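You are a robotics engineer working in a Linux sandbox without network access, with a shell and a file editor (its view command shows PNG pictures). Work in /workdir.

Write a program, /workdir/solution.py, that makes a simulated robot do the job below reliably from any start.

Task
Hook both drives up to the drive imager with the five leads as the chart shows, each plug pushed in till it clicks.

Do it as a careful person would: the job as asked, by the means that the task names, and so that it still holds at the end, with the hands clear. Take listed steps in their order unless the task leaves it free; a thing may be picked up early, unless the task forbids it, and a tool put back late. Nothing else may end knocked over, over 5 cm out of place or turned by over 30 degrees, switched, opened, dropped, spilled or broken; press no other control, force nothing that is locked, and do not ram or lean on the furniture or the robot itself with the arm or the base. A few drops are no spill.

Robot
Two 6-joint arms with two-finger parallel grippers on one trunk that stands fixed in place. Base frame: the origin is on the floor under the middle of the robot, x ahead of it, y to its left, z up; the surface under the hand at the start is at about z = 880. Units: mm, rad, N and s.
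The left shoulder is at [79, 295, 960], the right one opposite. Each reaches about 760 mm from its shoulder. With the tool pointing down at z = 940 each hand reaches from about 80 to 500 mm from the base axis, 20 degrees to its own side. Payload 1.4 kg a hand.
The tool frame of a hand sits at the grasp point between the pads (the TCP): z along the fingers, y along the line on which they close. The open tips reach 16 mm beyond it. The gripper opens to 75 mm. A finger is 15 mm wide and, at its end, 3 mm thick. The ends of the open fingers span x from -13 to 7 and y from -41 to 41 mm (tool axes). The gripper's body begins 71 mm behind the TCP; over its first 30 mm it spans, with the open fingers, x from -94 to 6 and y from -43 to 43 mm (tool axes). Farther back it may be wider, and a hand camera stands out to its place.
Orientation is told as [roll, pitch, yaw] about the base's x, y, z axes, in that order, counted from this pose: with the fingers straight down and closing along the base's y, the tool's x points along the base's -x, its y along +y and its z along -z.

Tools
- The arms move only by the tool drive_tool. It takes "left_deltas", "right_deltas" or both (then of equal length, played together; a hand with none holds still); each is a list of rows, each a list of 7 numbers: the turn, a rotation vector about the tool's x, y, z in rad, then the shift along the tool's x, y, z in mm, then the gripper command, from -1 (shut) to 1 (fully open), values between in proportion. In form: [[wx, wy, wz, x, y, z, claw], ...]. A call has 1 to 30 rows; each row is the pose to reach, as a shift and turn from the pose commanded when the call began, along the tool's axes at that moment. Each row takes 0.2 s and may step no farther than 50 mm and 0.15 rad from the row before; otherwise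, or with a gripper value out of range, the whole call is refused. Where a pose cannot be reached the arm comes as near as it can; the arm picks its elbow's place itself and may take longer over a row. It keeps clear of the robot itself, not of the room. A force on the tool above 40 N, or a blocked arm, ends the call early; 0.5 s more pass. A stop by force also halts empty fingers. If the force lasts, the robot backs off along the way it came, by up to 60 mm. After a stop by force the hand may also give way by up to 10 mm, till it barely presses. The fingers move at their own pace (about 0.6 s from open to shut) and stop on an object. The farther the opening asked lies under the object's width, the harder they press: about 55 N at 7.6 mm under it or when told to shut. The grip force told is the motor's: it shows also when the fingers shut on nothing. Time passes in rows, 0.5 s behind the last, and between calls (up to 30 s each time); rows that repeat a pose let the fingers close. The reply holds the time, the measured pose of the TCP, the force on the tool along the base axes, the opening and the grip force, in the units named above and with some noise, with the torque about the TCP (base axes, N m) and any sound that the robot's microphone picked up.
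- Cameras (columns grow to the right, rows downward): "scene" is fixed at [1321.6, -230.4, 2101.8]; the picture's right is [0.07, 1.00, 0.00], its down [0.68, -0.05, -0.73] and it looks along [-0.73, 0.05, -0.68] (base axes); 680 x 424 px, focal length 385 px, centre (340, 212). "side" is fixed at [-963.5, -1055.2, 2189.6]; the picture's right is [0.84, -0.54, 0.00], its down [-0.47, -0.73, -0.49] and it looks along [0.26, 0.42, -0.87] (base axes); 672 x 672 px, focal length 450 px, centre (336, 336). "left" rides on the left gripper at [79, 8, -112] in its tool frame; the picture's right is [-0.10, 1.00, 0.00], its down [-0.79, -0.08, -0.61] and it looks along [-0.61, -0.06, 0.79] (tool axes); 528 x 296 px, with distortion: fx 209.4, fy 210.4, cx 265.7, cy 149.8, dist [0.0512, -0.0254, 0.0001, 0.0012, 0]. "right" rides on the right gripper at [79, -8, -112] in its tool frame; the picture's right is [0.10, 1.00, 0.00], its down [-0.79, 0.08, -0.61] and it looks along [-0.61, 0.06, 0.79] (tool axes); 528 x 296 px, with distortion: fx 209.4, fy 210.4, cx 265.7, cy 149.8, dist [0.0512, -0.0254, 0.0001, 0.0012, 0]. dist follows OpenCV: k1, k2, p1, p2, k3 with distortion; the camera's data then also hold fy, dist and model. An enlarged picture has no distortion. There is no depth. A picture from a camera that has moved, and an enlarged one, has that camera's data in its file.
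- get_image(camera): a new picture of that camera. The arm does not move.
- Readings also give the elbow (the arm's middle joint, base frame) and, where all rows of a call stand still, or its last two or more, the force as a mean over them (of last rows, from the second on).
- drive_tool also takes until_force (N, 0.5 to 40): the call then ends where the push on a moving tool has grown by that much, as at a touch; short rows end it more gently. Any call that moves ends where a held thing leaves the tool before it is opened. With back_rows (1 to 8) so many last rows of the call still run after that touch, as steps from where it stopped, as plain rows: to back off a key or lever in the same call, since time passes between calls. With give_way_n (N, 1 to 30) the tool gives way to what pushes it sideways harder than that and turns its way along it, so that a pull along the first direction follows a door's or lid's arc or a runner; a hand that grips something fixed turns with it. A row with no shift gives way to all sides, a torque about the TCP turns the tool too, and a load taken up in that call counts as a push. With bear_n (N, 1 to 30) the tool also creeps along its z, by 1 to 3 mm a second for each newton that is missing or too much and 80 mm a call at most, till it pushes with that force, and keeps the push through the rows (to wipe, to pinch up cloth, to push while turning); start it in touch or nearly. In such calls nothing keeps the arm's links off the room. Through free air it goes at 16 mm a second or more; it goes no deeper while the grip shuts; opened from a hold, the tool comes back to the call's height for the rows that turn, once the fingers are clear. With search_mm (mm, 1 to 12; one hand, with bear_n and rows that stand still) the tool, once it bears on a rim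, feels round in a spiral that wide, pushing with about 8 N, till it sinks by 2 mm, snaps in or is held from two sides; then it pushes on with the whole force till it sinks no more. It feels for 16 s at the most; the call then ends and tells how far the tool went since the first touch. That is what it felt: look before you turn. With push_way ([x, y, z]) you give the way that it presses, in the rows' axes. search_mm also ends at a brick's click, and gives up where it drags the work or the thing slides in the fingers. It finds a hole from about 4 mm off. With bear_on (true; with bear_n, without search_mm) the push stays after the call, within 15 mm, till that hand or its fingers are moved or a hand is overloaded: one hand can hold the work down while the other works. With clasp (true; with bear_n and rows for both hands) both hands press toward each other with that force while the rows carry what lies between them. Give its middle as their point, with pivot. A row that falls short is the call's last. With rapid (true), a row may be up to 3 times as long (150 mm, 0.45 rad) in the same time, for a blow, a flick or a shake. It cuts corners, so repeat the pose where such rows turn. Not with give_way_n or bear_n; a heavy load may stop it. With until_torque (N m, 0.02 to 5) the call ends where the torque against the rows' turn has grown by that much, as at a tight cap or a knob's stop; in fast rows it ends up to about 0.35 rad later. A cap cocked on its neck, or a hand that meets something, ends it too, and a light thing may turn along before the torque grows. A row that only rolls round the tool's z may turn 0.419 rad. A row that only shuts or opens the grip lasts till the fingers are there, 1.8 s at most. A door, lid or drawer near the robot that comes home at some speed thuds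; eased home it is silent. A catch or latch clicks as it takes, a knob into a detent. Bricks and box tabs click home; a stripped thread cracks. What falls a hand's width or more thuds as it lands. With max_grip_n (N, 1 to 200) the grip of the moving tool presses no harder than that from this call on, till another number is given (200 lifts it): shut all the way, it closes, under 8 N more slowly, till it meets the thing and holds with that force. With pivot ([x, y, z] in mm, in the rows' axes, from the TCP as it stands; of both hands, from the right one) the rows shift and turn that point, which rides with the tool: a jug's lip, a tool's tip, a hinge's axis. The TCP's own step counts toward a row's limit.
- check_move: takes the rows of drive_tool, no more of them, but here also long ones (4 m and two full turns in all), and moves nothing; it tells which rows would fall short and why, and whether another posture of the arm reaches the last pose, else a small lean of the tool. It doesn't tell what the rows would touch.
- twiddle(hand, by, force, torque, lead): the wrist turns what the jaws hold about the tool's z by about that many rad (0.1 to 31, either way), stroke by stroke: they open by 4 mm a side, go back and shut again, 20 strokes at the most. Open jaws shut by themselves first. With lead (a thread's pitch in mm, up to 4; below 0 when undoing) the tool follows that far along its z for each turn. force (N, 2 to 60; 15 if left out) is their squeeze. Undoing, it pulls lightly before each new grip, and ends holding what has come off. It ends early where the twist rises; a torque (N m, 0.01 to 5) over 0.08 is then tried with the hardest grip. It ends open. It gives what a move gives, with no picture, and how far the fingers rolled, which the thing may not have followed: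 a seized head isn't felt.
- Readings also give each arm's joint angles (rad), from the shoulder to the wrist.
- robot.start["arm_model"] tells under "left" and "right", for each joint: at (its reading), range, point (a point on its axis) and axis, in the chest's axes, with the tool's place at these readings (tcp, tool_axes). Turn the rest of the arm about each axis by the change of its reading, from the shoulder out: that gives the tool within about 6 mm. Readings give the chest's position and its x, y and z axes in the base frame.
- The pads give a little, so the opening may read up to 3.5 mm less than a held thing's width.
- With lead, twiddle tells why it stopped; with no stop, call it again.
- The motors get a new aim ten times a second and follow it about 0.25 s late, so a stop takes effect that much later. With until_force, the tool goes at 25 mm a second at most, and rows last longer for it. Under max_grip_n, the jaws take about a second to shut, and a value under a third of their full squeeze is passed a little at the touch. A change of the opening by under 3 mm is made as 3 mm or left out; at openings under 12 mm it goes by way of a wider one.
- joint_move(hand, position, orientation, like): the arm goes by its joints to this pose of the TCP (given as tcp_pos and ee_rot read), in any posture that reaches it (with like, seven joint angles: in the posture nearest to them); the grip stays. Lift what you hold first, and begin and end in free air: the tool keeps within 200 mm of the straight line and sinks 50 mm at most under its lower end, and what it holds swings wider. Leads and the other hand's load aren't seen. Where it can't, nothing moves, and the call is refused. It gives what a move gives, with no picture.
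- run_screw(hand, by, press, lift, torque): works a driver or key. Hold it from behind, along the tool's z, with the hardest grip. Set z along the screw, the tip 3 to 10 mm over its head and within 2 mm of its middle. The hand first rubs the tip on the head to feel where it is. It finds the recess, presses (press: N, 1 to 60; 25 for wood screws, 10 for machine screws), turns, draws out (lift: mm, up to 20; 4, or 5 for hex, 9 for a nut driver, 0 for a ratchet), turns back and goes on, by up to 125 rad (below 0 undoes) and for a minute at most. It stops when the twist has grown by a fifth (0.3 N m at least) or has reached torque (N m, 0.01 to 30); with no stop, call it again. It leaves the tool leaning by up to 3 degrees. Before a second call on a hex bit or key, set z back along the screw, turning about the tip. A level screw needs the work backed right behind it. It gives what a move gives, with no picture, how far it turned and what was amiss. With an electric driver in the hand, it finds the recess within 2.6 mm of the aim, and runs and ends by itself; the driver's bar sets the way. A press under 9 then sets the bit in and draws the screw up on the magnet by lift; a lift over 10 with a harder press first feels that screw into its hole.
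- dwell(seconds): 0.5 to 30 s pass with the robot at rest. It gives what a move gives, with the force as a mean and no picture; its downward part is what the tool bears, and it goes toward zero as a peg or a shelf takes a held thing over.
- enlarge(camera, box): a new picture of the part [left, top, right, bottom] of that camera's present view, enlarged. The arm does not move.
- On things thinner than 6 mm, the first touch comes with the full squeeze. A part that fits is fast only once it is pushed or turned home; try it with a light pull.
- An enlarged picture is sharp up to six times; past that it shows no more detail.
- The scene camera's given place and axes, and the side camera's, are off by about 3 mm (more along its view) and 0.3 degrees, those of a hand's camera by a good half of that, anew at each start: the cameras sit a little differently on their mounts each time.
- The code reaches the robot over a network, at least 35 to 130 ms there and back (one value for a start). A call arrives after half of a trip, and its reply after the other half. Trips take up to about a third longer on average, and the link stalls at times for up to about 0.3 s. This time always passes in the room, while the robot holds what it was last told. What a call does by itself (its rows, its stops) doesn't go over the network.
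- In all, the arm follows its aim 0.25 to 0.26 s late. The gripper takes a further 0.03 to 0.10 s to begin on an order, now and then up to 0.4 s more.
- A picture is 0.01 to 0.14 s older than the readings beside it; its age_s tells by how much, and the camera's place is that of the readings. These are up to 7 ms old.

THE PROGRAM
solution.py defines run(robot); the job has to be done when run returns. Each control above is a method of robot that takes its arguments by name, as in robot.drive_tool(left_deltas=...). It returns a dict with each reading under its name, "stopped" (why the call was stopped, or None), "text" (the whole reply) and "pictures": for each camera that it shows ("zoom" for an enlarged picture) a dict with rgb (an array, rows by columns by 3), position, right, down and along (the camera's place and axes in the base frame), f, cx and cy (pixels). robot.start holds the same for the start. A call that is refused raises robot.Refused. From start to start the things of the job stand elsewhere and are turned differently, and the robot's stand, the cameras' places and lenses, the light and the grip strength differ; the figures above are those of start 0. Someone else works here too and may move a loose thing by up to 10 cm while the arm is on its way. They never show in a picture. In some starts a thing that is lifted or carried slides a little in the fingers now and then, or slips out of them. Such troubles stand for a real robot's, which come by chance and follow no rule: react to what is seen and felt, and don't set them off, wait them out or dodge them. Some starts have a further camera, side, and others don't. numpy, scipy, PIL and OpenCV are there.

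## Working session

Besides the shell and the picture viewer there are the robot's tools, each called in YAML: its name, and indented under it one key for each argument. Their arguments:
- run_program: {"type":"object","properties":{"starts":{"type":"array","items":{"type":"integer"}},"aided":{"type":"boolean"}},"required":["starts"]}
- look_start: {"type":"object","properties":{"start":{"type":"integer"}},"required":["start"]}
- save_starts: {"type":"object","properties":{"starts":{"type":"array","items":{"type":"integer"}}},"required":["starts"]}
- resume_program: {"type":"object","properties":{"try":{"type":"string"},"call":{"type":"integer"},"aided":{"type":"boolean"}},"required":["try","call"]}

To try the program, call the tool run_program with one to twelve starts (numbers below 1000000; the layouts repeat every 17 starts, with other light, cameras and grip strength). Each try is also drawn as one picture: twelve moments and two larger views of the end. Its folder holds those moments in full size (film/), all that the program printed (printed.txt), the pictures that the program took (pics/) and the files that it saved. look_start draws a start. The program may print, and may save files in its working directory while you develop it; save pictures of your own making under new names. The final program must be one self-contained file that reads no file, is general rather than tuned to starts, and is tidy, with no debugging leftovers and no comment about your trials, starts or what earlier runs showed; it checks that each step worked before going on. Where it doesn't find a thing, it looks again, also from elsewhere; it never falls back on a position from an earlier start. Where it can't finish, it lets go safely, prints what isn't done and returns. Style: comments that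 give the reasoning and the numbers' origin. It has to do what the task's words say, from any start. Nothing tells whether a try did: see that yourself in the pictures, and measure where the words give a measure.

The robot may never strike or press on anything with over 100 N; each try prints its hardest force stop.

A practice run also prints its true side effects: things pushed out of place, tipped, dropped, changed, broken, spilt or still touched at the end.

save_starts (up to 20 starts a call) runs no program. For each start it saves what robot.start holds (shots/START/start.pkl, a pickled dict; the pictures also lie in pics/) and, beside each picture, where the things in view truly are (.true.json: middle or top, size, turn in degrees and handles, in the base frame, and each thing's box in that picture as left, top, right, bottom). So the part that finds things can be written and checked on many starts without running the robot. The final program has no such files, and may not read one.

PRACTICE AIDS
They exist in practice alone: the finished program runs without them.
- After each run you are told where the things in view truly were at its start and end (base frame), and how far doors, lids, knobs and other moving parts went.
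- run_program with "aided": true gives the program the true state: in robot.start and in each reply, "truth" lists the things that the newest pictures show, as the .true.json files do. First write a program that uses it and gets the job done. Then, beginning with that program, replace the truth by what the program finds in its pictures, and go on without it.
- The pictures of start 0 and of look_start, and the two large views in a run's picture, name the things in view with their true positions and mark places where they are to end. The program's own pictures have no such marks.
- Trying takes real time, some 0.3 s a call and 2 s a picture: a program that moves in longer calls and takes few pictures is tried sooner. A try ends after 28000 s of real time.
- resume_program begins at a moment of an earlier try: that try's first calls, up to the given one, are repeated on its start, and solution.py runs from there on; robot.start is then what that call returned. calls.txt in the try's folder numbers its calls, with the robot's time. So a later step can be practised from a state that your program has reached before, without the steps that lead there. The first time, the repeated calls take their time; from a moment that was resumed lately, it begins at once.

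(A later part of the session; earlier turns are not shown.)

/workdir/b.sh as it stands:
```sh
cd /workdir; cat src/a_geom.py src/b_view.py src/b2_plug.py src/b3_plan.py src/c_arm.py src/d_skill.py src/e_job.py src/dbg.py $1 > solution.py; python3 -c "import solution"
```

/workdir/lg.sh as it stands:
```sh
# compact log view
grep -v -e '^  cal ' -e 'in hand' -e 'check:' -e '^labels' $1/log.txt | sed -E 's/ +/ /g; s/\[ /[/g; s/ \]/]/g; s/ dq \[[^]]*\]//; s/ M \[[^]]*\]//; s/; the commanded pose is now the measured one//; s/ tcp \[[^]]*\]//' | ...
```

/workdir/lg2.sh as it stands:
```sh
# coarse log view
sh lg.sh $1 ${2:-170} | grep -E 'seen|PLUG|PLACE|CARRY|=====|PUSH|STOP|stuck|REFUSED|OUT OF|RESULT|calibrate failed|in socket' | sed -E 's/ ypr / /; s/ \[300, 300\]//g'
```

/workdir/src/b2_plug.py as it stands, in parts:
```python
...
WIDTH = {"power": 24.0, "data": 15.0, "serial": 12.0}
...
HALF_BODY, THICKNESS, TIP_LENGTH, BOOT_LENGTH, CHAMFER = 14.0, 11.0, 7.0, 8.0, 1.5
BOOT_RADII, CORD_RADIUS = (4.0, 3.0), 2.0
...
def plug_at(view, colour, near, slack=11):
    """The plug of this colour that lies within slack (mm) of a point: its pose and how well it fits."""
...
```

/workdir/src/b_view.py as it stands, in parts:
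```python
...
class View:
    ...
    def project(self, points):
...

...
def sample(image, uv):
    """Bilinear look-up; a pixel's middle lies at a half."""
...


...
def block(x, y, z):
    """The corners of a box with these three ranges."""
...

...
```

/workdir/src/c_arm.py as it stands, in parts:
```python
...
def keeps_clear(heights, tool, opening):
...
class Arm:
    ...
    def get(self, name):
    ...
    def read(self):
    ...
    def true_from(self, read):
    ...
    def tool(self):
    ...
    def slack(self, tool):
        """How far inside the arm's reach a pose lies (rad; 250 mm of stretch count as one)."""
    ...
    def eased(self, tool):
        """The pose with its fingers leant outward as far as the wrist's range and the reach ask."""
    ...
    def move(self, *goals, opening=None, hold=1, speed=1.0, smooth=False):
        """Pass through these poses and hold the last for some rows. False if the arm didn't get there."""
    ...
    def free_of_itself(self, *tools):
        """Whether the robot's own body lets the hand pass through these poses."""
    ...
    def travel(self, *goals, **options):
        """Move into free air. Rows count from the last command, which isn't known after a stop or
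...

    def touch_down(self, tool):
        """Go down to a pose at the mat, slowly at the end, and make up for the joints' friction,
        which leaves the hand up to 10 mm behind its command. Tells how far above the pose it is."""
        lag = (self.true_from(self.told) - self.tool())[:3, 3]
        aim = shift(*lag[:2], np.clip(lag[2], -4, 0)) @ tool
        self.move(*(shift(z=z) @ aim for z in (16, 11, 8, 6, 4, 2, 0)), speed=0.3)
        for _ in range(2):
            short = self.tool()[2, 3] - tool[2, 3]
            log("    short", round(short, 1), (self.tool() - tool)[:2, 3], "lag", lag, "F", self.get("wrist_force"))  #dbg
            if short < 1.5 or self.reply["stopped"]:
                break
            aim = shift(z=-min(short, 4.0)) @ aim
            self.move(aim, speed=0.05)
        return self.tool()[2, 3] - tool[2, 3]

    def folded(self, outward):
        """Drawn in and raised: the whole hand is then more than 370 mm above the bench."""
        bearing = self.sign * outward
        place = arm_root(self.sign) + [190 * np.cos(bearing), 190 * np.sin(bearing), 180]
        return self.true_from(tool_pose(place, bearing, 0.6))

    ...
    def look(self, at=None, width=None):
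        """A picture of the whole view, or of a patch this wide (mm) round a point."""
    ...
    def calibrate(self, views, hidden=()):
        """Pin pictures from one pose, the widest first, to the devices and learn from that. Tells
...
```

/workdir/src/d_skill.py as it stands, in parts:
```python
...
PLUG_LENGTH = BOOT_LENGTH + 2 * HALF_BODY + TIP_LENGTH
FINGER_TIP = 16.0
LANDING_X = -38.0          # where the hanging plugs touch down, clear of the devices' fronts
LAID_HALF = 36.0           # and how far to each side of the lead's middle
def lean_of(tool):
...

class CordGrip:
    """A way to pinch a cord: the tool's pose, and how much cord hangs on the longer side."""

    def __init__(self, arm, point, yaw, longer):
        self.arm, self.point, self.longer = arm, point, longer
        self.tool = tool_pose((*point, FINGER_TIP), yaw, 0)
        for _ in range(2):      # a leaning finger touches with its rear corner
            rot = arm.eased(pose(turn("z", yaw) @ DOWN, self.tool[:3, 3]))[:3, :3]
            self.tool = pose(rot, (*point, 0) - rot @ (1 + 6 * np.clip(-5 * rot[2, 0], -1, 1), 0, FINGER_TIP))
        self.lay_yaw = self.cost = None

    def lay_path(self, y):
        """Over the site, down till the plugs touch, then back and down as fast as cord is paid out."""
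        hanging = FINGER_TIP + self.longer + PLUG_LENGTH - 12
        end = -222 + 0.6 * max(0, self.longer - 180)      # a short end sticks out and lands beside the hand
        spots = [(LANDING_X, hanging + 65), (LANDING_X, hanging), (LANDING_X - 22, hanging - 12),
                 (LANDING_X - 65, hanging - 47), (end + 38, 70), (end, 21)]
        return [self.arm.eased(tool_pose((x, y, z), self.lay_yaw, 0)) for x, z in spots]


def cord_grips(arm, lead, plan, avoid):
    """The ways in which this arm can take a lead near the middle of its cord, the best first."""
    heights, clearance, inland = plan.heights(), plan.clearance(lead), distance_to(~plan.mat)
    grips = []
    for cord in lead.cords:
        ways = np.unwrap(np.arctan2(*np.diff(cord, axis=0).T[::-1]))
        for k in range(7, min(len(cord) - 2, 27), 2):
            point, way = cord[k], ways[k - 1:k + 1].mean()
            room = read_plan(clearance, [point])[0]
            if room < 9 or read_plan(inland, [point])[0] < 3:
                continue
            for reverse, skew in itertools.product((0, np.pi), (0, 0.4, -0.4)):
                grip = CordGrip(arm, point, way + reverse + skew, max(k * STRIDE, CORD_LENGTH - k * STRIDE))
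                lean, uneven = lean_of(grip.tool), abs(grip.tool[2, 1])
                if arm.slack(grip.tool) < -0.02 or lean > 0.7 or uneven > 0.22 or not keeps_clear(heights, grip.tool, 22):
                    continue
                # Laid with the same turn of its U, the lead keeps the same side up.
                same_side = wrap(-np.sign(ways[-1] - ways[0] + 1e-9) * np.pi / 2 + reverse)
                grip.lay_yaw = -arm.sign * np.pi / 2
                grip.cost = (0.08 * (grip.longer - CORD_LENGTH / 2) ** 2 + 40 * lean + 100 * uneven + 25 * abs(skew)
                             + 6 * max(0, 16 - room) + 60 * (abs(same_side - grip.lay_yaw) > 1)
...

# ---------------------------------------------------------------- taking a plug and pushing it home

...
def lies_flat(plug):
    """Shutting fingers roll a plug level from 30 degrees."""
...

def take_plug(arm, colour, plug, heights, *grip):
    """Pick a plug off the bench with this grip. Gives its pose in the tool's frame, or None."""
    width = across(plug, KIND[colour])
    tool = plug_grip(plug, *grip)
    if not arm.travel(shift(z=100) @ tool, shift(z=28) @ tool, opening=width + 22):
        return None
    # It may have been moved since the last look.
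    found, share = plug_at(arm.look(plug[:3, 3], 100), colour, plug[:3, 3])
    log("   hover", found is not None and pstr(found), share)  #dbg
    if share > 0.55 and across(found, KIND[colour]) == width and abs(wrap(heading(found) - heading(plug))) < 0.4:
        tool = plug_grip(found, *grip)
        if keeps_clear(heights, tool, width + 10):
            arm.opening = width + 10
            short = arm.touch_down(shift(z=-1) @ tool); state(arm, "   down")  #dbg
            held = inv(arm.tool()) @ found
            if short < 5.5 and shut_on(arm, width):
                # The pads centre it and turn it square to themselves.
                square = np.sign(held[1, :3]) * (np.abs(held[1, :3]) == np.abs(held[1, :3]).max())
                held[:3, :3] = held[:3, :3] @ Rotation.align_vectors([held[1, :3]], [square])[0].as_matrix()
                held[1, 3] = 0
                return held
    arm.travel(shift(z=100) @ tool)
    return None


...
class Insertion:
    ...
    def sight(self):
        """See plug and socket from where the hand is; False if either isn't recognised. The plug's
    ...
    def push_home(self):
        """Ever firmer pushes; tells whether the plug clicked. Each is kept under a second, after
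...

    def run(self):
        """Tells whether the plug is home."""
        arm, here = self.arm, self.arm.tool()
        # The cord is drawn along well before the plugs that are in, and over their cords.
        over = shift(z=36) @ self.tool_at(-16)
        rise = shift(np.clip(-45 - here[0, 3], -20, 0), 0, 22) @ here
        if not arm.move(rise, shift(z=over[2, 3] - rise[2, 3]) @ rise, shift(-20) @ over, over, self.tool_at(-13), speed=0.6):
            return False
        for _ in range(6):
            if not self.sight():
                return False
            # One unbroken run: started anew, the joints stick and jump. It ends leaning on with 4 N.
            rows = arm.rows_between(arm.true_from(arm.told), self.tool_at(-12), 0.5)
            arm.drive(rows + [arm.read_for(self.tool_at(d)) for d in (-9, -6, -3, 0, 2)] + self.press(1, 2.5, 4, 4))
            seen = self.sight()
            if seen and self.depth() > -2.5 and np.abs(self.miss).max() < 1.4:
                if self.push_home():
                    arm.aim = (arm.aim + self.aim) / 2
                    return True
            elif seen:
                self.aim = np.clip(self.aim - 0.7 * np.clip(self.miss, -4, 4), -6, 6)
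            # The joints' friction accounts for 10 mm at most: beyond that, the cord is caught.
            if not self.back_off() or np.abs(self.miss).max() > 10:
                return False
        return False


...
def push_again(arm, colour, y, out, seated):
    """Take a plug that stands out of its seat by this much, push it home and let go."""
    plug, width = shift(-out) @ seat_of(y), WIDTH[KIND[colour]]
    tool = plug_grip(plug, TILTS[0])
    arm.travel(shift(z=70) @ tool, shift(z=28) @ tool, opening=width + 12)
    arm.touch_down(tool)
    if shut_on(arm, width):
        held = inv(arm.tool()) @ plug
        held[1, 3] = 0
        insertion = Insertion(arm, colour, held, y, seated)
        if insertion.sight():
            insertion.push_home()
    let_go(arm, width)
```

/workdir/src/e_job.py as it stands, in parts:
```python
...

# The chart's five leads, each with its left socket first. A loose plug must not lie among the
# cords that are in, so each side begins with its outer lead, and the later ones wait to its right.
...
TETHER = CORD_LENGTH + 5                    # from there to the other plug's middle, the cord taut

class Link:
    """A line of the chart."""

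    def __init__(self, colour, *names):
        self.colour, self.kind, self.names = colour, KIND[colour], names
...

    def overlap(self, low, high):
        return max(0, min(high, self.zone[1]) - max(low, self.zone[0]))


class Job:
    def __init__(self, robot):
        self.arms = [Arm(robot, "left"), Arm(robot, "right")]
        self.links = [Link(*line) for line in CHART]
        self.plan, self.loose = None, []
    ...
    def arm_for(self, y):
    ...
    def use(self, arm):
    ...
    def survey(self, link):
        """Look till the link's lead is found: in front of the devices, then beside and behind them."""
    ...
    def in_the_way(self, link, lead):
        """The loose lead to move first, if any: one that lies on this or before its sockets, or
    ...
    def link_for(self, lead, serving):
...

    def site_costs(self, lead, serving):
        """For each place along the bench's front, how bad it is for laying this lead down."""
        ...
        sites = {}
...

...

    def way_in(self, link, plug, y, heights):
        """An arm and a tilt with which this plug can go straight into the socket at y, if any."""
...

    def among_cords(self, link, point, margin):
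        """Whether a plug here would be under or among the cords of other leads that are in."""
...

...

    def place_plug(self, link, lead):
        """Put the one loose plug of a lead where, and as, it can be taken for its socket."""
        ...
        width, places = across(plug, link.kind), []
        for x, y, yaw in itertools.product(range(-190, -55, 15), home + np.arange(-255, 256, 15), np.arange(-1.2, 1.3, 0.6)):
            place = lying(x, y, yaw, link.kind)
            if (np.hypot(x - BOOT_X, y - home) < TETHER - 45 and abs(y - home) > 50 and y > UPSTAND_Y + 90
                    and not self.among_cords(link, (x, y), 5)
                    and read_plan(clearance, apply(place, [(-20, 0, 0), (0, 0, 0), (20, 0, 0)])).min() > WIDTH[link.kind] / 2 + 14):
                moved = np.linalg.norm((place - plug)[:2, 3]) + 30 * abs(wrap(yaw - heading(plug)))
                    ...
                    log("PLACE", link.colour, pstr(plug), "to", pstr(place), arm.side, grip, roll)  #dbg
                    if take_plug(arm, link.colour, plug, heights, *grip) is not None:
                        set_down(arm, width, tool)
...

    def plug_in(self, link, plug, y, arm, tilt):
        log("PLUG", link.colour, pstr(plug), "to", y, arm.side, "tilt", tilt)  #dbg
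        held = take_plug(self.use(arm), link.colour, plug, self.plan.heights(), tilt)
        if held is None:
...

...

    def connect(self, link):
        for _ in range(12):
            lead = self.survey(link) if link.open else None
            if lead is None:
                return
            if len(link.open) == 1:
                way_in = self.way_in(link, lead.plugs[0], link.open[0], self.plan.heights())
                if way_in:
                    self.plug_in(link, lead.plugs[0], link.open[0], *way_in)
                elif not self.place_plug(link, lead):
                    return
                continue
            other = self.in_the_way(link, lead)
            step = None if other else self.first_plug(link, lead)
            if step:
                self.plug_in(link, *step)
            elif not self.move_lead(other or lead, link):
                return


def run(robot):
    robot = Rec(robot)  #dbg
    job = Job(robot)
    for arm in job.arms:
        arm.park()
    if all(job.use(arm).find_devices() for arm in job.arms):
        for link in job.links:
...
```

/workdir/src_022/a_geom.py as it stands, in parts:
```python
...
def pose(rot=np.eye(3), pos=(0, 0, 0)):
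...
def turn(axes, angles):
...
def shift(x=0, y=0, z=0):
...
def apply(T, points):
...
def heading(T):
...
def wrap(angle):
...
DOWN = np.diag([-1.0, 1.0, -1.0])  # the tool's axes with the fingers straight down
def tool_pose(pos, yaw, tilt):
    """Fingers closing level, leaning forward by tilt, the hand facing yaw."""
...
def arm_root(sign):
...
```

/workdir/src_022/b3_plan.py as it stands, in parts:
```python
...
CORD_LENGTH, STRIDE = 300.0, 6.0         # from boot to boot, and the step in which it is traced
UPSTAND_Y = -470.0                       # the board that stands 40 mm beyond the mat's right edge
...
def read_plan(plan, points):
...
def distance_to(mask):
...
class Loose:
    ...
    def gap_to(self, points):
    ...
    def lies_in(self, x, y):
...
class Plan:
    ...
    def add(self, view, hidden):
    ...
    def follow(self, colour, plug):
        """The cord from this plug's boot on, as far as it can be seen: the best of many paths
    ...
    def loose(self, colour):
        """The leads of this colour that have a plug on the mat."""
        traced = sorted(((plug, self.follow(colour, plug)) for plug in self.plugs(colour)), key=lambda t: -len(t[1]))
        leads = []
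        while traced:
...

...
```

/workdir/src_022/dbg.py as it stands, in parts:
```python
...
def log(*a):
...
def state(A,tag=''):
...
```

View /workdir/v/m.png

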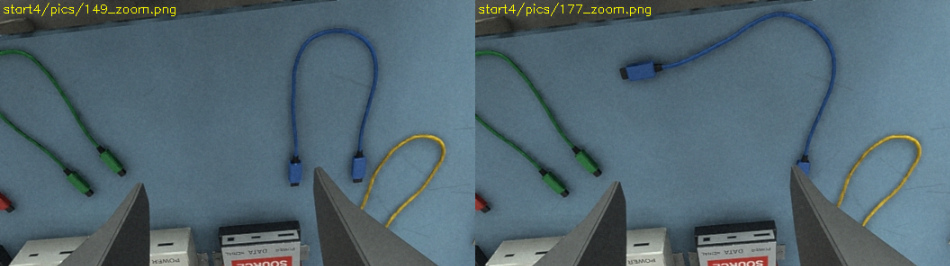

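```bash
cd /workdir; python3 - <<'EOF'
def sub(f,a,b,n=1):
    s=open(f).read(); assert s.count(a)>=1,(f,a); open(f,'w').write(s.replace(a,b) if n==0 else s.replace(a,b,n))
def between(f,a,b,new):
    s=open(f).read(); i=s.index(a); j=s.index(b,i) if b else len(s); open(f,'w').write(s[:i]+new+s[j:])
between('src/c_arm.py','    def touch_down','    def folded','''    def touch_down(self, tool, beyond=0.0):
        """Go down to a pose, or this far beyond it, unless the fingers touch before: in free air the
        force reads under 4 N. Friction leaves the hand up to 10 mm behind its command, the more the
        farther out it is. Tells how far above the pose it ends."""
        lag = (self.true_from(self.told) - self.tool())[:3, 3]
        aim = shift(*lag[:2], np.clip(lag[2], -3, 0) + 1) @ tool
        step = np.linalg.norm((self.told[:3, 3] - arm_root(self.sign))[:2]) / 120
        moving = self.move(*(shift(z=z) @ aim for z in (16, 11, 8, 6, 4, 2, 0)), speed=0.3)
        for _ in range(5):
            log("    short", round(self.tool()[2, 3] - tool[2, 3], 1), (self.tool() - tool)[:2, 3], "F", self.get("wrist_force"))  #dbg
            if not moving or self.tool()[2, 3] < tool[2, 3] - beyond + 1 or self.get("wrist_force")[2] > 4.5:
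                break
            aim = shift(z=-step) @ aim
            moving = self.move(aim, speed=0.05)
        return self.tool()[2, 3] - tool[2, 3]

''')
# ---- cord skills
between('src/d_skill.py','class CordGrip','# ---------------------------------------------------------------- taking a plug','''class CordGrip:
    """A way to pinch a cord that runs this way at a point, this far along it from a plug."""

    def __init__(self, arm, point, way, yaw, along):
        self.arm, self.point, self.way = arm, point, way
        self.longer = max(along, CORD_LENGTH - along)
        self.tool = tool_pose((*point, FINGER_TIP), yaw, 0)
        for _ in range(2):      # a leaning finger touches with its rear corner
            rot = arm.eased(pose(turn("z", yaw) @ DOWN, self.tool[:3, 3]))[:3, :3]
            self.tool = pose(rot, (*point, 0) - rot @ (1 + 6 * np.clip(-5 * rot[2, 0], -1, 1), 0, FINGER_TIP))
        self.cost = None

    def lay_path(self, y):
        """Over the site, down till the plugs touch, then back and down as fast as cord is paid out."""
        hanging = FINGER_TIP + self.longer + PLUG_LENGTH - 12
        end = -222 + 0.6 * max(0, self.longer - 180)      # a short end sticks out and lands beside the hand
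        spots = [(LANDING_X, hanging + 65), (LANDING_X, hanging), (LANDING_X - 22, hanging - 12),
                 (LANDING_X - 65, hanging - 47), (end + 38, 70), (end, 21)]
        return [self.arm.eased(tool_pose((x, y, z), -self.arm.sign * np.pi / 2, 0)) for x, z in spots]


def cord_grips(arm, lead, plan, avoid, along=CORD_LENGTH / 2):
    """The ways in which this arm can take a lead about this far along its cord, the best first."""
    heights, clearance, inland = plan.heights(), plan.clearance(lead), distance_to(~plan.mat)
    grips = []
    for cord in lead.cords:
        ways = np.unwrap(np.arctan2(*np.diff(cord, axis=0).T[::-1]))
        for k in range(7, min(len(cord) - 2, 27), 2):
            point, way = cord[k], ways[k - 1:k + 1].mean()
            room = read_plan(clearance, [point])[0]
            if room < 9 or read_plan(inland, [point])[0] < 3:
                continue
            for reverse, skew in itertools.product((0, np.pi), (0, 0.4, -0.4)):
                grip = CordGrip(arm, point, way, way + reverse + skew, k * STRIDE)
                lean, uneven = lean_of(grip.tool), abs(grip.tool[2, 1])
                if arm.slack(grip.tool) < -0.02 or lean > 0.7 or uneven > 0.22 or not keeps_clear(heights, grip.tool, 22):
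                    continue
                # Laid with the same turn of its U, the lead keeps the same side up.
                same_side = wrap(-np.sign(ways[-1] - ways[0] + 1e-9) * np.pi / 2 + reverse)
                grip.cost = (0.08 * (k * STRIDE - along) ** 2 + 40 * lean + 100 * uneven + 25 * abs(skew)
                             + 6 * max(0, 16 - room) + 60 * (abs(same_side + arm.sign * np.pi / 2) > 1)
                             + 80 * sum(np.linalg.norm(point - spot) < 30 for spot in avoid))
                grips.append(grip)
    # Grips at much the same place and turn stand or fall together, so one of each will do.
    distinct = {}
    for grip in sorted(grips, key=lambda grip: grip.cost):
        distinct.setdefault((*np.round(grip.point / 30), np.round(heading(grip.tool) / 1.2)), grip)
    return list(distinct.values())[:10]


def cord_offset(arm, colour, tool, point):
    """How far beside this point, along the fingers' closing line, the cord runs; None if it doesn't."""
    view = arm.look((*point, CORD_RADIUS), 130)
    across, along = tool[:2, 1] / np.linalg.norm(tool[:2, 1]), turn("z", np.pi / 2)[:2, :2] @ tool[:2, 1]
    steps = np.arange(-22, 22.1, 0.5)
    spots = point + steps[:, None, None] * across + np.array([-2, 0, 2])[:, None] * along
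    found = sample(view.maps[colour], view.project(np.insert(spots, 2, CORD_RADIUS, axis=2))).mean(1)
    found = ndimage.uniform_filter1d(found, 9)
    best = (found - 0.01 * np.abs(steps)).argmax()
    log("   cord offset", steps[best], found[best])  #dbg
    return steps[best] * across if found[best] > 0.4 else None


def holds_cord(arm):
    """A cord reads about 2 mm in the shut fingers, nothing 0, and two cords over 5."""
    return 0.8 < arm.get("width") < 4.0


def pinch(lead, grip):
    """Take a lead by its cord. The bench's height is unsure by 4 mm, so the fingers feel for it."""
    arm = grip.arm
    if arm.travel(shift(z=130) @ grip.tool, shift(z=30) @ grip.tool, opening=22):
        offset = cord_offset(arm, lead.colour, grip.tool, grip.point)
        if offset is not None:
            arm.touch_down(shift(*offset, 0) @ grip.tool, beyond=5); state(arm, "   down")  #dbg
            arm.move(opening=0, hold=4); state(arm, "   shut")  #dbg
            return holds_cord(arm) and arm.move(shift(z=12) @ arm.tool(), speed=0.3, hold=0)
    return False


def release_cord(arm):
    arm.move(opening=30, hold=2)
    here = arm.tool()
    arm.travel(shift(z=max(0, 130 - here[2, 3])) @ here)


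def carry(lead, grip, y):
    """Lift a lead by its cord till the plugs hang, and lay it down with them facing the devices."""
    arm, path = grip.arm, grip.lay_path(y)
    # Rising toward the plugs lifts them from where they lie instead of dragging them.
    over = grip.point + 0.7 * (lead.middle - grip.point) * (lead.middle[0] < LANDING_X + 30)
    top = tool_pose((over[0], max(over[1], UPSTAND_Y + 125), path[0][2, 3]), -arm.sign * np.pi / 2, 0)
    carried = (pinch(lead, grip)
               and arm.move(shift(z=25) @ arm.tool(), top, path[0], path[1], speed=0.6, smooth=True) and holds_cord(arm)
               and arm.move(*path[2:], speed=0.5))
    state(arm, "   laid")  #dbg
    release_cord(arm)
    return carried


def draw_path(grip):
    """Along the cord and toward the bench's front edge, 10 mm above the mat."""
    way = np.array([np.cos(grip.way) - 1.2, np.sin(grip.way)])
    end = np.maximum(grip.point + 55 * way / np.linalg.norm(way), (-240, UPSTAND_Y + 90))
    return grip.arm.eased(shift(*(end - grip.point), 10) @ grip.tool)


def draw_out(lead, grip):
    """Pull a plug by its own cord from where the fingers can't take it."""
    drawn = pinch(lead, grip) and grip.arm.move(draw_path(grip), speed=0.3)
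    release_cord(grip.arm)
    return drawn


''')
sub('src/d_skill.py','''    # It may have been moved since the last look.
    found, share = plug_at(arm.look(plug[:3, 3], 100), colour, plug[:3, 3])
''','''    # It may have been moved since the last look.
    arm.calibrate([arm.look()], plan.seated)
    found, share = plug_at(arm.look(plug[:3, 3], 100), colour, plug[:3, 3])
''')
sub('src/d_skill.py','def take_plug(arm, colour, plug, heights, *grip):','def take_plug(arm, colour, plug, plan, *grip):')
sub('src/d_skill.py','''        if keeps_clear(heights, tool, width + 10):
            arm.opening = width + 10
            short = arm.touch_down(shift(z=-1) @ tool); state(arm, "   down")  #dbg
''','''        if keeps_clear(plan.heights(), tool, width + 8):
            arm.opening = width + 10
            short = arm.touch_down(tool, beyond=1); state(arm, "   down")  #dbg
''')
sub('src/d_skill.py','''        if insertion.sight():
            insertion.push_home()
''','''        insertion.sight()
        insertion.push_home()
''')
# ---- a plug whose cord is hidden may have been seen the wrong way round
sub('src/b3_plan.py','''        traced = sorted(((plug, self.follow(colour, plug)) for plug in self.plugs(colour)), key=lambda t: -len(t[1]))
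''','''        traced = [(plug, self.follow(colour, plug)) for plug in self.plugs(colour)]
        for k, (plug, cord) in enumerate(traced):
            if len(cord) < 4:        # a boot and a tip look alike where something hides the cord
                plug = plug @ pose(turn("y" if abs(plug[2, 1]) > 0.7 else "z", np.pi))
                traced[k] = max(traced[k], (plug, self.follow(colour, plug)), key=lambda t: len(t[1]))
        traced.sort(key=lambda t: -len(t[1]))
''')
# ---- the job
between('src/e_job.py',"# The chart's","class Link",'''# The chart's five leads, each with its left socket first. A cord that is in stands out as an arch,
# under which no loose plug may slide. So the leads overlap in turn from the middle outward, and
# each one waits on the outer side of those before it.
CHART = [("green", "source serial", "imager source serial"),
         ("red", "source data", "imager source data"),
         ("yellow", "source power", "imager source power"),
         ("yellow", "imager target power", "target power"),
         ("blue", "imager target data", "target data")]
BOOT_X = -2 * HALF_BODY - BOOT_LENGTH       # where the cord leaves a plug that is home
SPAN = 175.0          # a plug that lies farther to the side of its fellow is drawn along by the stiff cord


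''')
sub('src/e_job.py','''        return max(0, min(high, self.zone[1]) - max(low, self.zone[0]))
''','''        return max(0, min(high, self.zone[1]) - max(low, self.zone[0]))

    def leaves_clear(self, socket, y, others):
        """Whether a plug that lies at y stays clear of these links' cords when its fellow goes into this socket."""
        ends, half = socket + np.clip(y - socket, -SPAN, SPAN), WIDTH[self.kind] / 2
        return not any(other.overlap(ends - half, ends + half) for other in others)
''')
between('src/e_job.py','    def site_costs','    def way_in','''    def sites(self, lead, serving, waiting):
        """The places along the bench's front for this lead, the best first: each with how bad it is,
        and the loose leads that lie there. waiting holds the leads that wait for this one to be
        moved, each with the place that it is meant for."""
        link = self.link_for(lead, serving)
        before = [other for other in self.links if other is not link and (
            other is serving or len(other.open) < 2 or self.links.index(other) < self.links.index(link))]
        sites = []
        for y in np.arange(UPSTAND_Y + 110, 420, 6):
            spans = [way * (y - socket) + LAID_HALF for socket, way in zip(link.sockets, (-1, 1))
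                     if way * (y - socket) > 0 and link.leaves_clear(socket, y + way * LAID_HALF, before)]
            cost = 0.1 * abs(y - link.middle) + (0.3 * max(0, min(spans) - SPAN) if spans else 2 * CARRY_COST)
            cost += 8 * sum(other.overlap(y - LAID_HALF - 20, y + LAID_HALF + 20) for other in before)
            cost += 8 * sum(max(0, 2 * LAID_HALF + 24 - abs(y - place)) for _, place in waiting)
            cost += 40 * sum(abs(y - place) < 10 for place in link.sites)
            strands = [(x, y + side * LAID_HALF) for x in range(-230, -20, 15) for side in (-1, -0.3, 0.3, 1)]
            gaps = {other: other.gap_to(strands).min() for other in self.loose if other is not lead}
            there = [other for other, gap in gaps.items() if gap < 18]
            cost += sum(min(0.4 * max(0, 36 - gap) ** 2, CARRY_COST) for gap in gaps.values())
            if not any(other in there for other, _ in waiting):
                sites.append((cost, y, there))
        return sorted(sites, key=lambda site: site[0])

    def move_lead(self, lead, serving, waiting=()):
        """Carry a lead toward its sockets, or out of the way of the link that is being served; if its
        best place is taken, carry the lead that lies there instead. False if nothing can be carried."""
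        sites, options = self.sites(lead, serving, waiting), []
        for grip in [grip for arm in self.arms for grip in cord_grips(arm, lead, self.plan, self.avoid)]:
            chosen = []
            for cost, y, there in sites:
                if len(chosen) < 4 and all(abs(y - other) > 50 for other in chosen):
                    path = grip.lay_path(y)
                    if all(grip.arm.slack(T) > -0.02 and lean_of(T) < 0.75 for T in path):
                        chosen.append(y)
                        options.append((cost + grip.cost + 40 * lean_of(path[1]), grip, y, there))
        barred = set()
        for cost, grip, y, there in sorted(options, key=lambda option: option[0]):
            if grip in barred or barred.intersection(there):
                continue
            if there:
                log(" site", y, "for", lead.colour, "taken by", there[0].colour, round(cost))  #dbg
                if self.move_lead(there[0], serving, (*waiting, (lead, y))):
                    return True
                barred.add(there[0])
            elif not self.use(grip.arm).free_of_itself(shift(z=130) @ grip.tool, grip.tool):
                barred.add(grip)
            elif grip.arm.free_of_itself(*grip.lay_path(y)):
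                log("CARRY", lead.colour, lead.middle, "by", grip.arm.side, "at", grip.point, "longer", grip.longer, "lean", round(lean_of(grip.tool), 2), "to", y, "cost", round(grip.cost), round(cost))  #dbg
                if carry(lead, grip, y):
                    self.link_for(lead, serving).sites.append(y)
                else:
                    log("  CARRY FAILED")  #dbg
                    self.avoid.append(grip.point)
                return True
        log("NO CARRY", lead.colour, lead.middle, len(options))  #dbg
        return False

    def free_plug(self, lead):
        """Draw a lead's one loose plug into the open. False if its cord can't be taken."""
        grips = [grip for arm in self.arms for grip in cord_grips(arm, lead, self.plan, self.avoid, along=70)]
        for grip in sorted(grips, key=lambda grip: grip.cost):
            end = draw_path(grip)
            if (grip.arm.slack(end) > -0.02 and keeps_clear(self.plan.heights(), end, 30)
                    and self.use(grip.arm).free_of_itself(shift(z=130) @ grip.tool, grip.tool, end)):
                log("DRAW", lead.colour, grip.arm.side, grip.point, end[:3, 3])  #dbg
                draw_out(lead, grip)
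                self.avoid.append(grip.point)
                return True
        return False

''')
between('src/e_job.py','    def among_cords','    def place_plug','''    def arches(self, link):
        """The other links that have a plug in."""
        return [other for other in self.links if other is not link and len(other.open) < 2]

    def has_room(self, link, plug, clearance):
        """Whether no other cord runs over this plug or where the fingers go."""
        half = WIDTH[link.kind] / 2
        return read_plan(clearance, apply(plug, block((-18, -8, 2), (-half - 3, 0, half + 3), (0,)))).min() > 4

    def first_plug(self, link, lead):
        """Which plug of a loose lead can go straight into which socket, if any, and by which arm and tilt."""
        heights, clearance = self.plan.heights(), self.plan.clearance(lead)
        plugs = sorted(lead.plugs, key=lambda plug: -plug[1, 3])
        if len(plugs) < 2 or not all(lies_flat(plug) and abs(heading(plug)) < 0.9 for plug in plugs):
            return None
        options = []
        for first, other, y, way in ((*plugs, link.open[0], -1), (*plugs[::-1], link.open[1], 1)):
            # The plug that stays must end neither under the first one nor among other cords.
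            span = way * (other[1, 3] - y)
            if (32 < span < 390 and other[0, 3] < -30 and self.has_room(link, first, clearance)
                    and link.leaves_clear(y, other[1, 3], self.arches(link))
                    and not any(rest.lies_in((-170, 0), sorted((y, other[1, 3]))) for rest in self.loose if rest is not lead)):
                way_in = self.way_in(link, first, y, heights)
                if way_in:
                    options.append((span + 100 * (way_in[0] is not self.arm_for(link.middle)), first, y, *way_in))
        return min(options, key=lambda option: option[0])[1:] if options else None

''')
sub('src/e_job.py','''home + np.arange(-255, 256, 15)''','''home + np.arange(-SPAN, SPAN + 1, 14)''')
sub('src/e_job.py','''            if (np.hypot(x - BOOT_X, y - home) < TETHER - 45 and abs(y - home) > 50 and y > UPSTAND_Y + 90
                    and not self.among_cords(link, (x, y), 5)
''','''            if (np.hypot(x - BOOT_X, y - home) < SPAN + 35 and abs(y - home) > 50 and y > UPSTAND_Y + 90
                    and (x < -165 or link.leaves_clear(home, y, self.arches(link)))
''')
sub('src/e_job.py','take_plug(arm, link.colour, plug, heights, *grip)','take_plug(arm, link.colour, plug, self.plan, *grip)')
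sub('src/e_job.py','take_plug(self.use(arm), link.colour, plug, self.plan.heights(), tilt)','take_plug(self.use(arm), link.colour, plug, self.plan, tilt)')
between('src/e_job.py','    def connect','def run(','''    def connect(self, link):
        misses = 0          # tries at one plug that have come to nothing: after two, the lead is shifted
        for _ in range(14):
            lead = self.survey(link) if link.open else None
            if lead is None:
                return
            open_before = len(link.open)
            if open_before == 2:
                other = self.in_the_way(link, lead)
                step = None if other or misses >= 2 else self.first_plug(link, lead)
                acted = self.move_lead(other or lead, link) if step is None else False
                step = None if acted else step or self.first_plug(link, lead)
            else:
                plug = lead.plugs[0]
                acted = (misses >= 2 or not self.has_room(link, plug, self.plan.clearance(lead))) and self.free_plug(lead)
                way_in = None if acted else self.way_in(link, plug, link.open[0], self.plan.heights())
                step = way_in and (plug, link.open[0], *way_in)
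                acted = acted or not step and (self.place_plug(link, lead) or self.free_plug(lead))
            if step:
                self.plug_in(link, *step)
            elif not acted:
                return
            misses = misses + 1 if step and len(link.open) == open_before else 0


''')
sub('src/e_job.py','''

class Link''','''CARRY_COST = 150.0    # what one more carry counts as in choosing where to lay a lead


class Link''')
s=open('src/e_job.py').read().replace('stiff cord\n\nCARRY','stiff cord\nCARRY'); open('src/e_job.py','w').write(s)
EOF
sed -i "s/'seen|PLUG/'seen|DRAW| site |PLUG/" lg2.sh; sed -n 1,22p src/e_job.py; sh b.sh
```

```text
# ---------------------------------------------------------------- the job

# The chart's five leads, each with its left socket first. A cord that is in stands out as an arch,
# under which no loose plug may slide. So the leads overlap in turn from the middle outward, and
# each one waits on the outer side of those before it.
CHART = [("green", "source serial", "imager source serial"),
         ("red", "source data", "imager source data"),
         ("yellow", "source power", "imager source power"),
         ("yellow", "imager target power", "target power"),
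         ("blue", "imager target data", "target data")]
BOOT_X = -2 * HALF_BODY - BOOT_LENGTH       # where the cord leaves a plug that is home
SPAN = 175.0          # a plug that lies farther to the side of its fellow is drawn along by the stiff cord
CARRY_COST = 150.0    # what one more carry counts as in choosing where to lay a lead


class Link:
    """A line of the chart."""

    def __init__(self, colour, *names):
        self.colour, self.kind, self.names = colour, KIND[colour], names
```

run_program:
  starts: [4,8,0,3,12,15]

```text
start 4: the program ran to its end; ended at 678 s after 465 calls; force stops 0; side effects: none; picture: runs/024_start4/film.png
truly, at the start (base frame, mm): red data lead middle [333.0, -168.0, 743.0]; red data plug middle [406.0, -105.0, 745.0], turned -66.0 degrees; red data plug middle [428.0, -156.0, 745.0], turned -66.0 degrees; yellow power lead middle [431.0, 407.0, 743.0]; yellow power plug middle [527.0, 398.0, 745.0], turned -112.0 degrees; yellow power plug middle [506.0, 346.0, 745.0], turned -112.0 degrees; green serial lead middle [297.0, -6.0, 743.0]; green serial plug middle [368.0, 59.0, 745.0], turned -64.0 degrees; green serial plug middle [393.0, 9.0, 745.0], turned -64.0 degrees; yellow power lead middle [353.0, -267.0, 743.0]; yellow power plug middle [434.0, -215.0, 745.0], turned -74.0 degrees; yellow power plug middle [449.0, -268.0, 745.0], turned -74.0 degrees; blue data lead middle [281.0, 162.0, 743.0]; blue data plug middle [378.0, 169.0, 745.0], turned -103.0 degrees; blue data plug middle [366.0, 115.0, 745.0], turned -103.0 degrees
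truly, at the end (base frame, mm): red data lead middle [382.0, 141.0, 759.0]; red data plug middle [466.0, 225.0, 776.0], turned -89.0 degrees; red data plug middle [466.0, 59.0, 776.0], turned -92.0 degrees; yellow power lead middle [381.0, 184.0, 759.0]; yellow power plug middle [466.0, 264.0, 776.0], turned -89.0 degrees; yellow power plug middle [466.0, 105.0, 776.0], turned -91.0 degrees; green serial lead middle [383.0, 104.0, 758.0]; green serial plug middle [465.0, 192.0, 776.0], turned -90.0 degrees; green serial plug middle [466.0, 18.0, 776.0], turned -90.0 degrees; yellow power lead middle [379.0, -101.0, 758.0]; yellow power plug middle [466.0, -30.0, 775.0], turned -90.0 degrees; yellow power plug middle [466.0, -170.0, 775.0], turned -90.0 degrees; blue data lead middle [378.0, -145.0, 759.0]; blue data plug middle [466.0, -77.0, 776.0], turned -89.0 degrees; blue data plug middle [466.0, -214.0, 776.0], turned -90.0 degrees; plug-in power module middle [320.0, 573.0, 763.0], turned -90.0 degrees

start 8: the program ran to its end; ended at 692 s after 490 calls; force stops 0; side effects: none; picture: runs/024_start8/film.png
truly, at the start (base frame, mm): red data lead middle [285.0, -96.0, 743.0]; red data plug middle [380.0, -84.0, 745.0], turned -100.0 degrees; red data plug middle [371.0, -139.0, 745.0], turned -100.0 degrees; yellow power lead middle [393.0, 377.0, 743.0]; yellow power plug middle [465.0, 442.0, 745.0], turned -65.0 degrees; yellow power plug middle [489.0, 391.0, 745.0], turned -65.0 degrees; green serial lead middle [309.0, 32.0, 743.0]; green serial plug middle [403.0, 49.0, 745.0], turned -96.0 degrees; green serial plug middle [397.0, -6.0, 745.0], turned -96.0 degrees; yellow power lead middle [495.0, -385.0, 743.0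]; yellow power plug middle [565.0, -318.0, 745.0], turned -63.0 degrees; yellow power plug middle [590.0, -367.0, 745.0], turned -63.0 degrees; blue data lead middle [297.0, 144.0, 743.0]; blue data plug middle [392.0, 158.0, 745.0], turned -99.0 degrees; blue data plug middle [384.0, 103.0, 745.0], turned -99.0 degrees; laser printer cord middle [584.0, -616.0, 937.0]
truly, at the end (base frame, mm): red data lead middle [382.0, 142.0, 761.0]; red data plug middle [466.0, 225.0, 776.0], turned -90.0 degrees; red data plug middle [466.0, 58.0, 776.0], turned -91.0 degrees; yellow power lead middle [380.0, 185.0, 764.0]; yellow power plug middle [465.0, 264.0, 777.0], turned -91.0 degrees; yellow power plug middle [466.0, 105.0, 776.0], turned -90.0 degrees; green serial lead middle [383.0, 105.0, 759.0]; green serial plug middle [465.0, 192.0, 776.0], turned -90.0 degrees; green serial plug middle [466.0, 18.0, 776.0], turned -91.0 degrees; yellow power lead middle [379.0, -100.0, 758.0]; yellow power plug middle [466.0, -30.0, 776.0], turned -89.0 degrees; yellow power plug middle [466.0, -170.0, 776.0], turned -90.0 degrees; blue data lead middle [378.0, -145.0, 761.0]; blue data plug middle [466.0, -77.0, 776.0], turned -90.0 degrees; blue data plug middle [466.0, -214.0, 776.0], turned -90.0 degrees; plug-in power module middle [320.0, 573.0, 763.0], turned -90.0 degrees

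start 0: the program ran to its end; ended at 1166 s after 785 calls; force stops 1, the hardest at 40 N; side effects: none; picture: runs/024_start0/film.png
truly, at the start (base frame, mm): red data lead middle [343.0, -98.0, 743.0]; red data plug middle [401.0, -21.0, 745.0], turned -54.0 degrees; red data plug middle [434.0, -66.0, 745.0], turned -54.0 degrees; yellow power lead middle [353.0, 335.0, 743.0]; yellow power plug middle [445.0, 365.0, 745.0], turned -89.0 degrees; yellow power plug middle [446.0, 309.0, 745.0], turned -89.0 degrees; green serial lead middle [287.0, 84.0, 743.0]; green serial plug middle [383.0, 95.0, 745.0], turned -100.0 degrees; green serial plug middle [373.0, 40.0, 745.0], turned -100.0 degrees; yellow power lead middle [618.0, -260.0, 743.0]; yellow power plug middle [686.0, -191.0, 745.0], turned -61.0 degrees; yellow power plug middle [713.0, -240.0, 745.0], turned -61.0 degrees; blue data lead middle [309.0, 179.0, 743.0]; blue data plug middle [401.0, 209.0, 745.0], turned -89.0 degrees; blue data plug middle [402.0, 153.0, 745.0], turned -89.0 degrees; laser printer cord middle [584.0, -566.0, 937.0]
truly, at the end (base frame, mm): red data lead middle [382.0, 192.0, 759.0]; red data plug middle [466.0, 275.0, 776.0], turned -89.0 degrees; red data plug middle [466.0, 109.0, 776.0], turned -92.0 degrees; yellow power lead middle [309.0, 131.0, 750.0]; yellow power plug middle [222.0, 137.0, 657.0], turned 38.0 degrees; yellow power plug middle [466.0, 155.0, 776.0], turned -90.0 degrees; green serial lead middle [384.0, 156.0, 758.0]; green serial plug middle [466.0, 242.0, 776.0], turned -89.0 degrees; green serial plug middle [466.0, 69.0, 776.0], turned -92.0 degrees; yellow power lead middle [379.0, -51.0, 758.0];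 yellow power plug middle [466.0, 20.0, 776.0], turned -90.0 degrees; yellow power plug middle [466.0, -120.0, 776.0], turned -90.0 degrees; blue data lead middle [378.0, -94.0, 760.0]; blue data plug middle [466.0, -27.0, 776.0], turned -90.0 degrees; blue data plug middle [466.0, -164.0, 776.0], turned -90.0 degrees; laser printer plug middle [630.0, -483.0, 1000.0], turned 0.0 degrees

start 3: the program ran to its end; ended at 679 s after 510 calls; force stops 1, the hardest at 40 N; side effects: none; picture: runs/024_start3/film.png
truly, at the start (base frame, mm): red data lead middle [364.0, -42.0, 743.0]; red data plug middle [460.0, -49.0, 745.0], turned -111.0 degrees; red data plug middle [439.0, -102.0, 745.0], turned -111.0 degrees; yellow power lead middle [639.0, 427.0, 743.0]; yellow power plug middle [735.0, 420.0, 745.0], turned -110.0 degrees; yellow power plug middle [716.0, 368.0, 745.0], turned -110.0 degrees; green serial lead middle [358.0, 73.0, 744.0]; green serial plug middle [455.0, 75.0, 746.0], turned -106.0 degrees; green serial plug middle [438.0, 21.0, 745.0], turned -105.0 degrees; yellow power lead middle [676.0, -359.0, 742.0]; yellow power plug middle [736.0, -283.0, 745.0], turned -55.0 degrees; yellow power plug middle [768.0, -329.0, 745.0], turned -55.0 degrees; blue data lead middle [388.0, 104.0, 743.0]; blue data plug middle [447.0, 178.0, 745.0], turned -60.0 degrees; blue data plug middle [484.0, 132.0, 745.0], turned -57.0 degrees
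truly, at the end (base frame, mm): red data lead middle [432.0, 191.0, 760.0]; red data plug middle [516.0, 275.0, 776.0], turned -90.0 degrees; red data plug middle [516.0, 108.0, 776.0], turned -91.0 degrees; yellow power lead middle [431.0, 235.0, 761.0]; yellow power plug middle [516.0, 314.0, 776.0], turned -90.0 degrees; yellow power plug middle [516.0, 155.0, 776.0], turned -91.0 degrees; green serial lead middle [433.0, 154.0, 759.0]; green serial plug middle [516.0, 242.0, 776.0], turned -90.0 degrees; green serial plug middle [516.0, 68.0, 776.0], turned -90.0 degrees; yellow power lead middle [428.0, -52.0, 763.0]; yellow power plug middle [516.0, 20.0, 776.0], turned -90.0 degrees; yellow power plug middle [516.0, -120.0, 776.0], turned -90.0 degrees; blue data lead middle [427.0, -95.0, 763.0]; blue data plug middle [516.0, -27.0, 776.0], turned -90.0 degrees; blue data plug middle [516.0, -164.0, 776.0], turned -90.0 degrees

start 12: the program ran to its end; ended at 756 s after 539 calls; force stops 1, the hardest at 40 N; side effects: none; picture: runs/024_start12/film.png
truly, at the start (base frame, mm): red data lead middle [321.0, -119.0, 743.0]; red data plug middle [393.0, -54.0, 745.0], turned -65.0 degrees; red data plug middle [417.0, -105.0, 745.0], turned -65.0 degrees; yellow power lead middle [580.0, 410.0, 743.0]; yellow power plug middle [674.0, 390.0, 745.0], turned -119.0 degrees; yellow power plug middle [647.0, 341.0, 745.0], turned -119.0 degrees; green serial lead middle [339.0, 31.0, 743.0]; green serial plug middle [434.0, 43.0, 745.0], turned -99.0 degrees; green serial plug middle [425.0, -12.0, 745.0], turned -99.0 degrees; yellow power lead middle [361.0, -298.0, 743.0]; yellow power plug middle [439.0, -241.0, 745.0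], turned -70.0 degrees; yellow power plug middle [458.0, -293.0, 745.0], turned -70.0 degrees; blue data lead middle [308.0, 128.0, 743.0]; blue data plug middle [395.0, 170.0, 745.0], turned -81.0 degrees; blue data plug middle [404.0, 114.0, 745.0], turned -81.0 degrees; plug-in power module middle [320.0, 573.0, 763.0], turned -90.0 degrees
truly, at the end (base frame, mm): red data lead middle [383.0, 141.0, 759.0]; red data plug middle [466.0, 225.0, 776.0], turned -89.0 degrees; red data plug middle [466.0, 58.0, 776.0], turned -90.0 degrees; yellow power lead middle [381.0, 184.0, 759.0]; yellow power plug middle [466.0, 264.0, 776.0], turned -90.0 degrees; yellow power plug middle [466.0, 105.0, 775.0], turned -90.0 degrees; green serial lead middle [383.0, 105.0, 757.0]; green serial plug middle [465.0, 192.0, 776.0], turned -89.0 degrees; green serial plug middle [466.0, 18.0, 775.0], turned -91.0 degrees; yellow power lead middle [380.0, -100.0, 758.0]; yellow power plug middle [466.0, -31.0, 776.0], turned -89.0 degrees; yellow power plug middle [466.0, -170.0, 776.0], turned -90.0 degrees; blue data lead middle [378.0, -145.0, 759.0]; blue data plug middle [466.0, -77.0, 775.0], turned -89.0 degrees; blue data plug middle [466.0, -214.0, 775.0], turned -90.0 degrees; plug-in power module middle [320.0, 573.0, 763.0], turned -90.0 degrees

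start 15: the program ran to its end; ended at 775 s after 574 calls; force stops 1, the hardest at 40 N; side effects: none; picture: runs/024_start15/film.png
truly, at the start (base frame, mm): red data lead middle [289.0, 91.0, 744.0]; red data plug middle [384.0, 114.0, 746.0], turned -93.0 degrees; red data plug middle [378.0, 58.0, 745.0], turned -92.0 degrees; yellow power lead middle [615.0, 457.0, 743.0]; yellow power plug middle [708.0, 482.0, 745.0], turned -92.0 degrees; yellow power plug middle [707.0, 426.0, 745.0], turned -92.0 degrees; green serial lead middle [355.0, 107.0, 743.0]; green serial plug middle [440.0, 151.0, 745.0], turned -79.0 degrees; green serial plug middle [451.0, 96.0, 745.0], turned -79.0 degrees; yellow power lead middle [438.0, -264.0, 743.0]; yellow power plug middle [527.0, -226.0, 745.0], turned -83.0 degrees; yellow power plug middle [533.0, -281.0, 745.0], turned -83.0 degrees; blue data lead middle [391.0, 277.0, 743.0]; blue data plug middle [477.0, 321.0, 745.0], turned -79.0 degrees; blue data plug middle [487.0, 266.0, 745.0], turned -79.0 degrees
truly, at the end (base frame, mm): red data lead middle [435.0, 251.0, 761.0]; red data plug middle [516.0, 325.0, 776.0], turned -90.0 degrees; red data plug middle [516.0, 158.0, 776.0], turned -91.0 degrees; yellow power lead middle [432.0, 284.0, 759.0]; yellow power plug middle [516.0, 364.0, 776.0], turned -90.0 degrees; yellow power plug middle [516.0, 205.0, 776.0], turned -90.0 degrees; green serial lead middle [434.0, 204.0, 758.0]; green serial plug middle [516.0, 292.0, 776.0], turned -90.0 degrees; green serial plug middle [516.0, 118.0, 776.0], turned -91.0 degrees; yellow power lead middle [429.0, -1.0, 760.0]; yellow power plug middle [516.0, 70.0, 776.0], turned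 -90.0 degrees; yellow power plug middle [516.0, -70.0, 776.0], turned -90.0 degrees; blue data lead middle [428.0, -48.0, 764.0]; blue data plug middle [516.0, -114.0, 776.0], turned 90.0 degrees; blue data plug middle [516.0, 23.0, 776.0], turned 91.0 degrees
```

```bash
cd /workdir; cat > lg3.sh <<'EOF'
# events only; 'seen' lines only for the named colour
sh lg2.sh $1 400 | grep -v 'in socket.*\[-\?0\.[0-9]* ' | awk -v c="${2:-none}" '/ seen /{n=split($0,a,"|"); s=$1; for(i=1;i<=n;i++) if(index(a[i],c)) {sub(/^[0-9]+ seen/,"",a[i]); s=s a[i]}; if(c!="none") print s; next} /PUSH OK/{next} {print}' | sed -E 's/ lean [0-9.]+//; s/stopped in row [0-9]+ //; s/\(the readings.*//; s/\.[0-9]+//g' | cut -c1-${3:-130}
EOF
sh lg3.sh runs/024_start0 yellow
```

```text
===== ('source serial', 'imager source serial')
20 yellow (-32,244,1) (-33,300,0)
CARRY blue [-77 116] by right at [-227 109] longer 150 to -288 cost 10 40
47 yellow (-31,244,1) (-32,300,1)
PLUG green [-96 30 5] [-10 -0 2] to 177 left tilt 0
STOP (left hand): the held thing left the tool
 PUSH FAILED False
70 yellow (-33,300,1) (-31,244,1)
PLUG green [-104 -21 5] [-22 -0 -0] to 3 right tilt 0
94 yellow (-33,300,1) (-32,244,0)
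PLUG green [-68 80 5] [24 -0. 3.] to 177 left tilt 0
STOP (left hand): the arm was blocked
===== ('source data', 'imager source data')
124 yellow (-33,300,1) (-32,244,1)
CARRY yellow [-33. 272] by left at [-185 273] longer 150 to 294 cost 0 32
147 yellow (-67,250,-3) (-67,330,4)
 site 258 for red taken by yellow 188
CARRY yellow [-67 290] by left at [-217 289] longer 150 to 354 cost 0 56
170 yellow (-76,305,0) (-143,325,62 SIDE) [300, 294]
 site 258 for red taken by yellow 188
CARRY yellow [-110 315] by left at [-218 358] longer 150 to 366 cost 0 61
193 yellow (-82,296,-12) (-75,380,-10)
 site 258 for red taken by yellow 188
CARRY yellow [-79 338] by left at [-222 362] longer 150 to 354 cost 10 106
217 yellow (-78,295,-7) (-67,379,-2)
 site 258 for red taken by yellow 188
CARRY yellow [-73 337] by left at [-217 355] longer 150 to 366 cost 10 111
241 yellow (-77,314,-6) (-68,381,-11)
 site 258 for red taken by yellow 188
CARRY yellow [-73 347] by left at [-218 369] longer 150 to 354 cost 10 146
264 yellow (-76,296,-9) (-66,382,-2)
 site 258 for red taken by yellow 188
CARRY yellow [-71 339] by left at [-216 357] longer 150 to 366 cost 10 151
287 yellow (-77,312,-6) (-65,392,-3)
 site 258 for red taken by yellow 188
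CARRY yellow [-71 352] by left at [-216 370] longer 150 to 378 cost 10 76
311 yellow (-77,318,-8) (-65,381,-16)
 site 258 for red taken by yellow 188
CARRY yellow [-71 350] by left at [-215 381] longer 150 to 342 cost 10 157
334 yellow (-78,284,-6) (-67,367,-1)
 site 258 for red taken by yellow 188
CARRY yellow [-72 326] by left at [-218 343] longer 150 to 378 cost 0 106
358 yellow (-76,327,-3) (-66,404,-2)
CARRY red [-60 -108] by left at [-181 -195] longer 150 to 252 cost 2 113
384 yellow (-76,328,-4) (-66,404,-2)
PLUG red [-72 206. 5] [-4 -0 0] to 43 left tilt 0
406 yellow (-76,327,-4) [132]
PLUG red [-79 222 5] [57 0 0] to 210 left tilt 0
===== ('source power', 'imager source power')
434 yellow (-75,327,-3) (-64,404,-2)
PLUG yellow [-75. 327 5.] [-3 -1 -1] to 90 left tilt 0
455 yellow (-100,255,61) [300]
PLUG yellow [-100 255 7] [61 23 2] to 249 left tilt 0
464 yellow (-100,258,64) [300]
PLUG yellow [-100 258 8] [64 17. 2] to 249 left tilt 0
473 yellow (-99,256,62) [300]
DRAW yellow left [-146 187] [-198 166 26.]
489 yellow (-135,224,68) [300]
PLUG yellow [-135 224. 5] [68 1 2] to 249 left tilt 0
498 yellow (-137,222,66) [300]
PLUG yellow [-137 222 6] [66 26 1] to 249 left tilt 0
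507 yellow (-135,223,67) [300]
DRAW yellow right [-185 140] [-234 117 27]
527
538
544
554
560 yellow (208,-254,28) (235,-303,29)
572 yellow (235,-304,29) (208,-255,28)
===== ('imager target power', 'target power')
584
589 yellow (235,-305,28) (208,-257,28)
CARRY yellow [222 -281] by right at [85 -351] longer 150 to -114 cost 0 4
615 yellow (-66,-141,2) (-74,-67,8)
PLUG yellow [-74 -67 5] [8 -0 0] to -45 right tilt 0
STOP (right hand): the arm was blocked
 stuck 2
 PUSH FAILED True
 in socket yellow -45 [-2 0 0.] [-1 -2 0] 0
665 yellow (-61,-140,-24) [300]
PLUG yellow [-62. -140 5] [-24 -0 -0] to -185 right tilt 0
STOP (right hand): the arm was blocked
===== ('imager target data', 'target data')
695
PLUG blue [-73. -254 5] [2 -0 0] to -92 right tilt 0
716
PLUG blue [-76 -272 5] [-57 -0 -1] to -229 right tilt 0
 in socket red 43 [-1. 1 -0.] [-3 -0. -0] 0
STOP (left hand): the force on the tool passed its limit at 40 N 
STOP (left hand): the arm was blocked
RESULT [[], [], [249], [], []]
```

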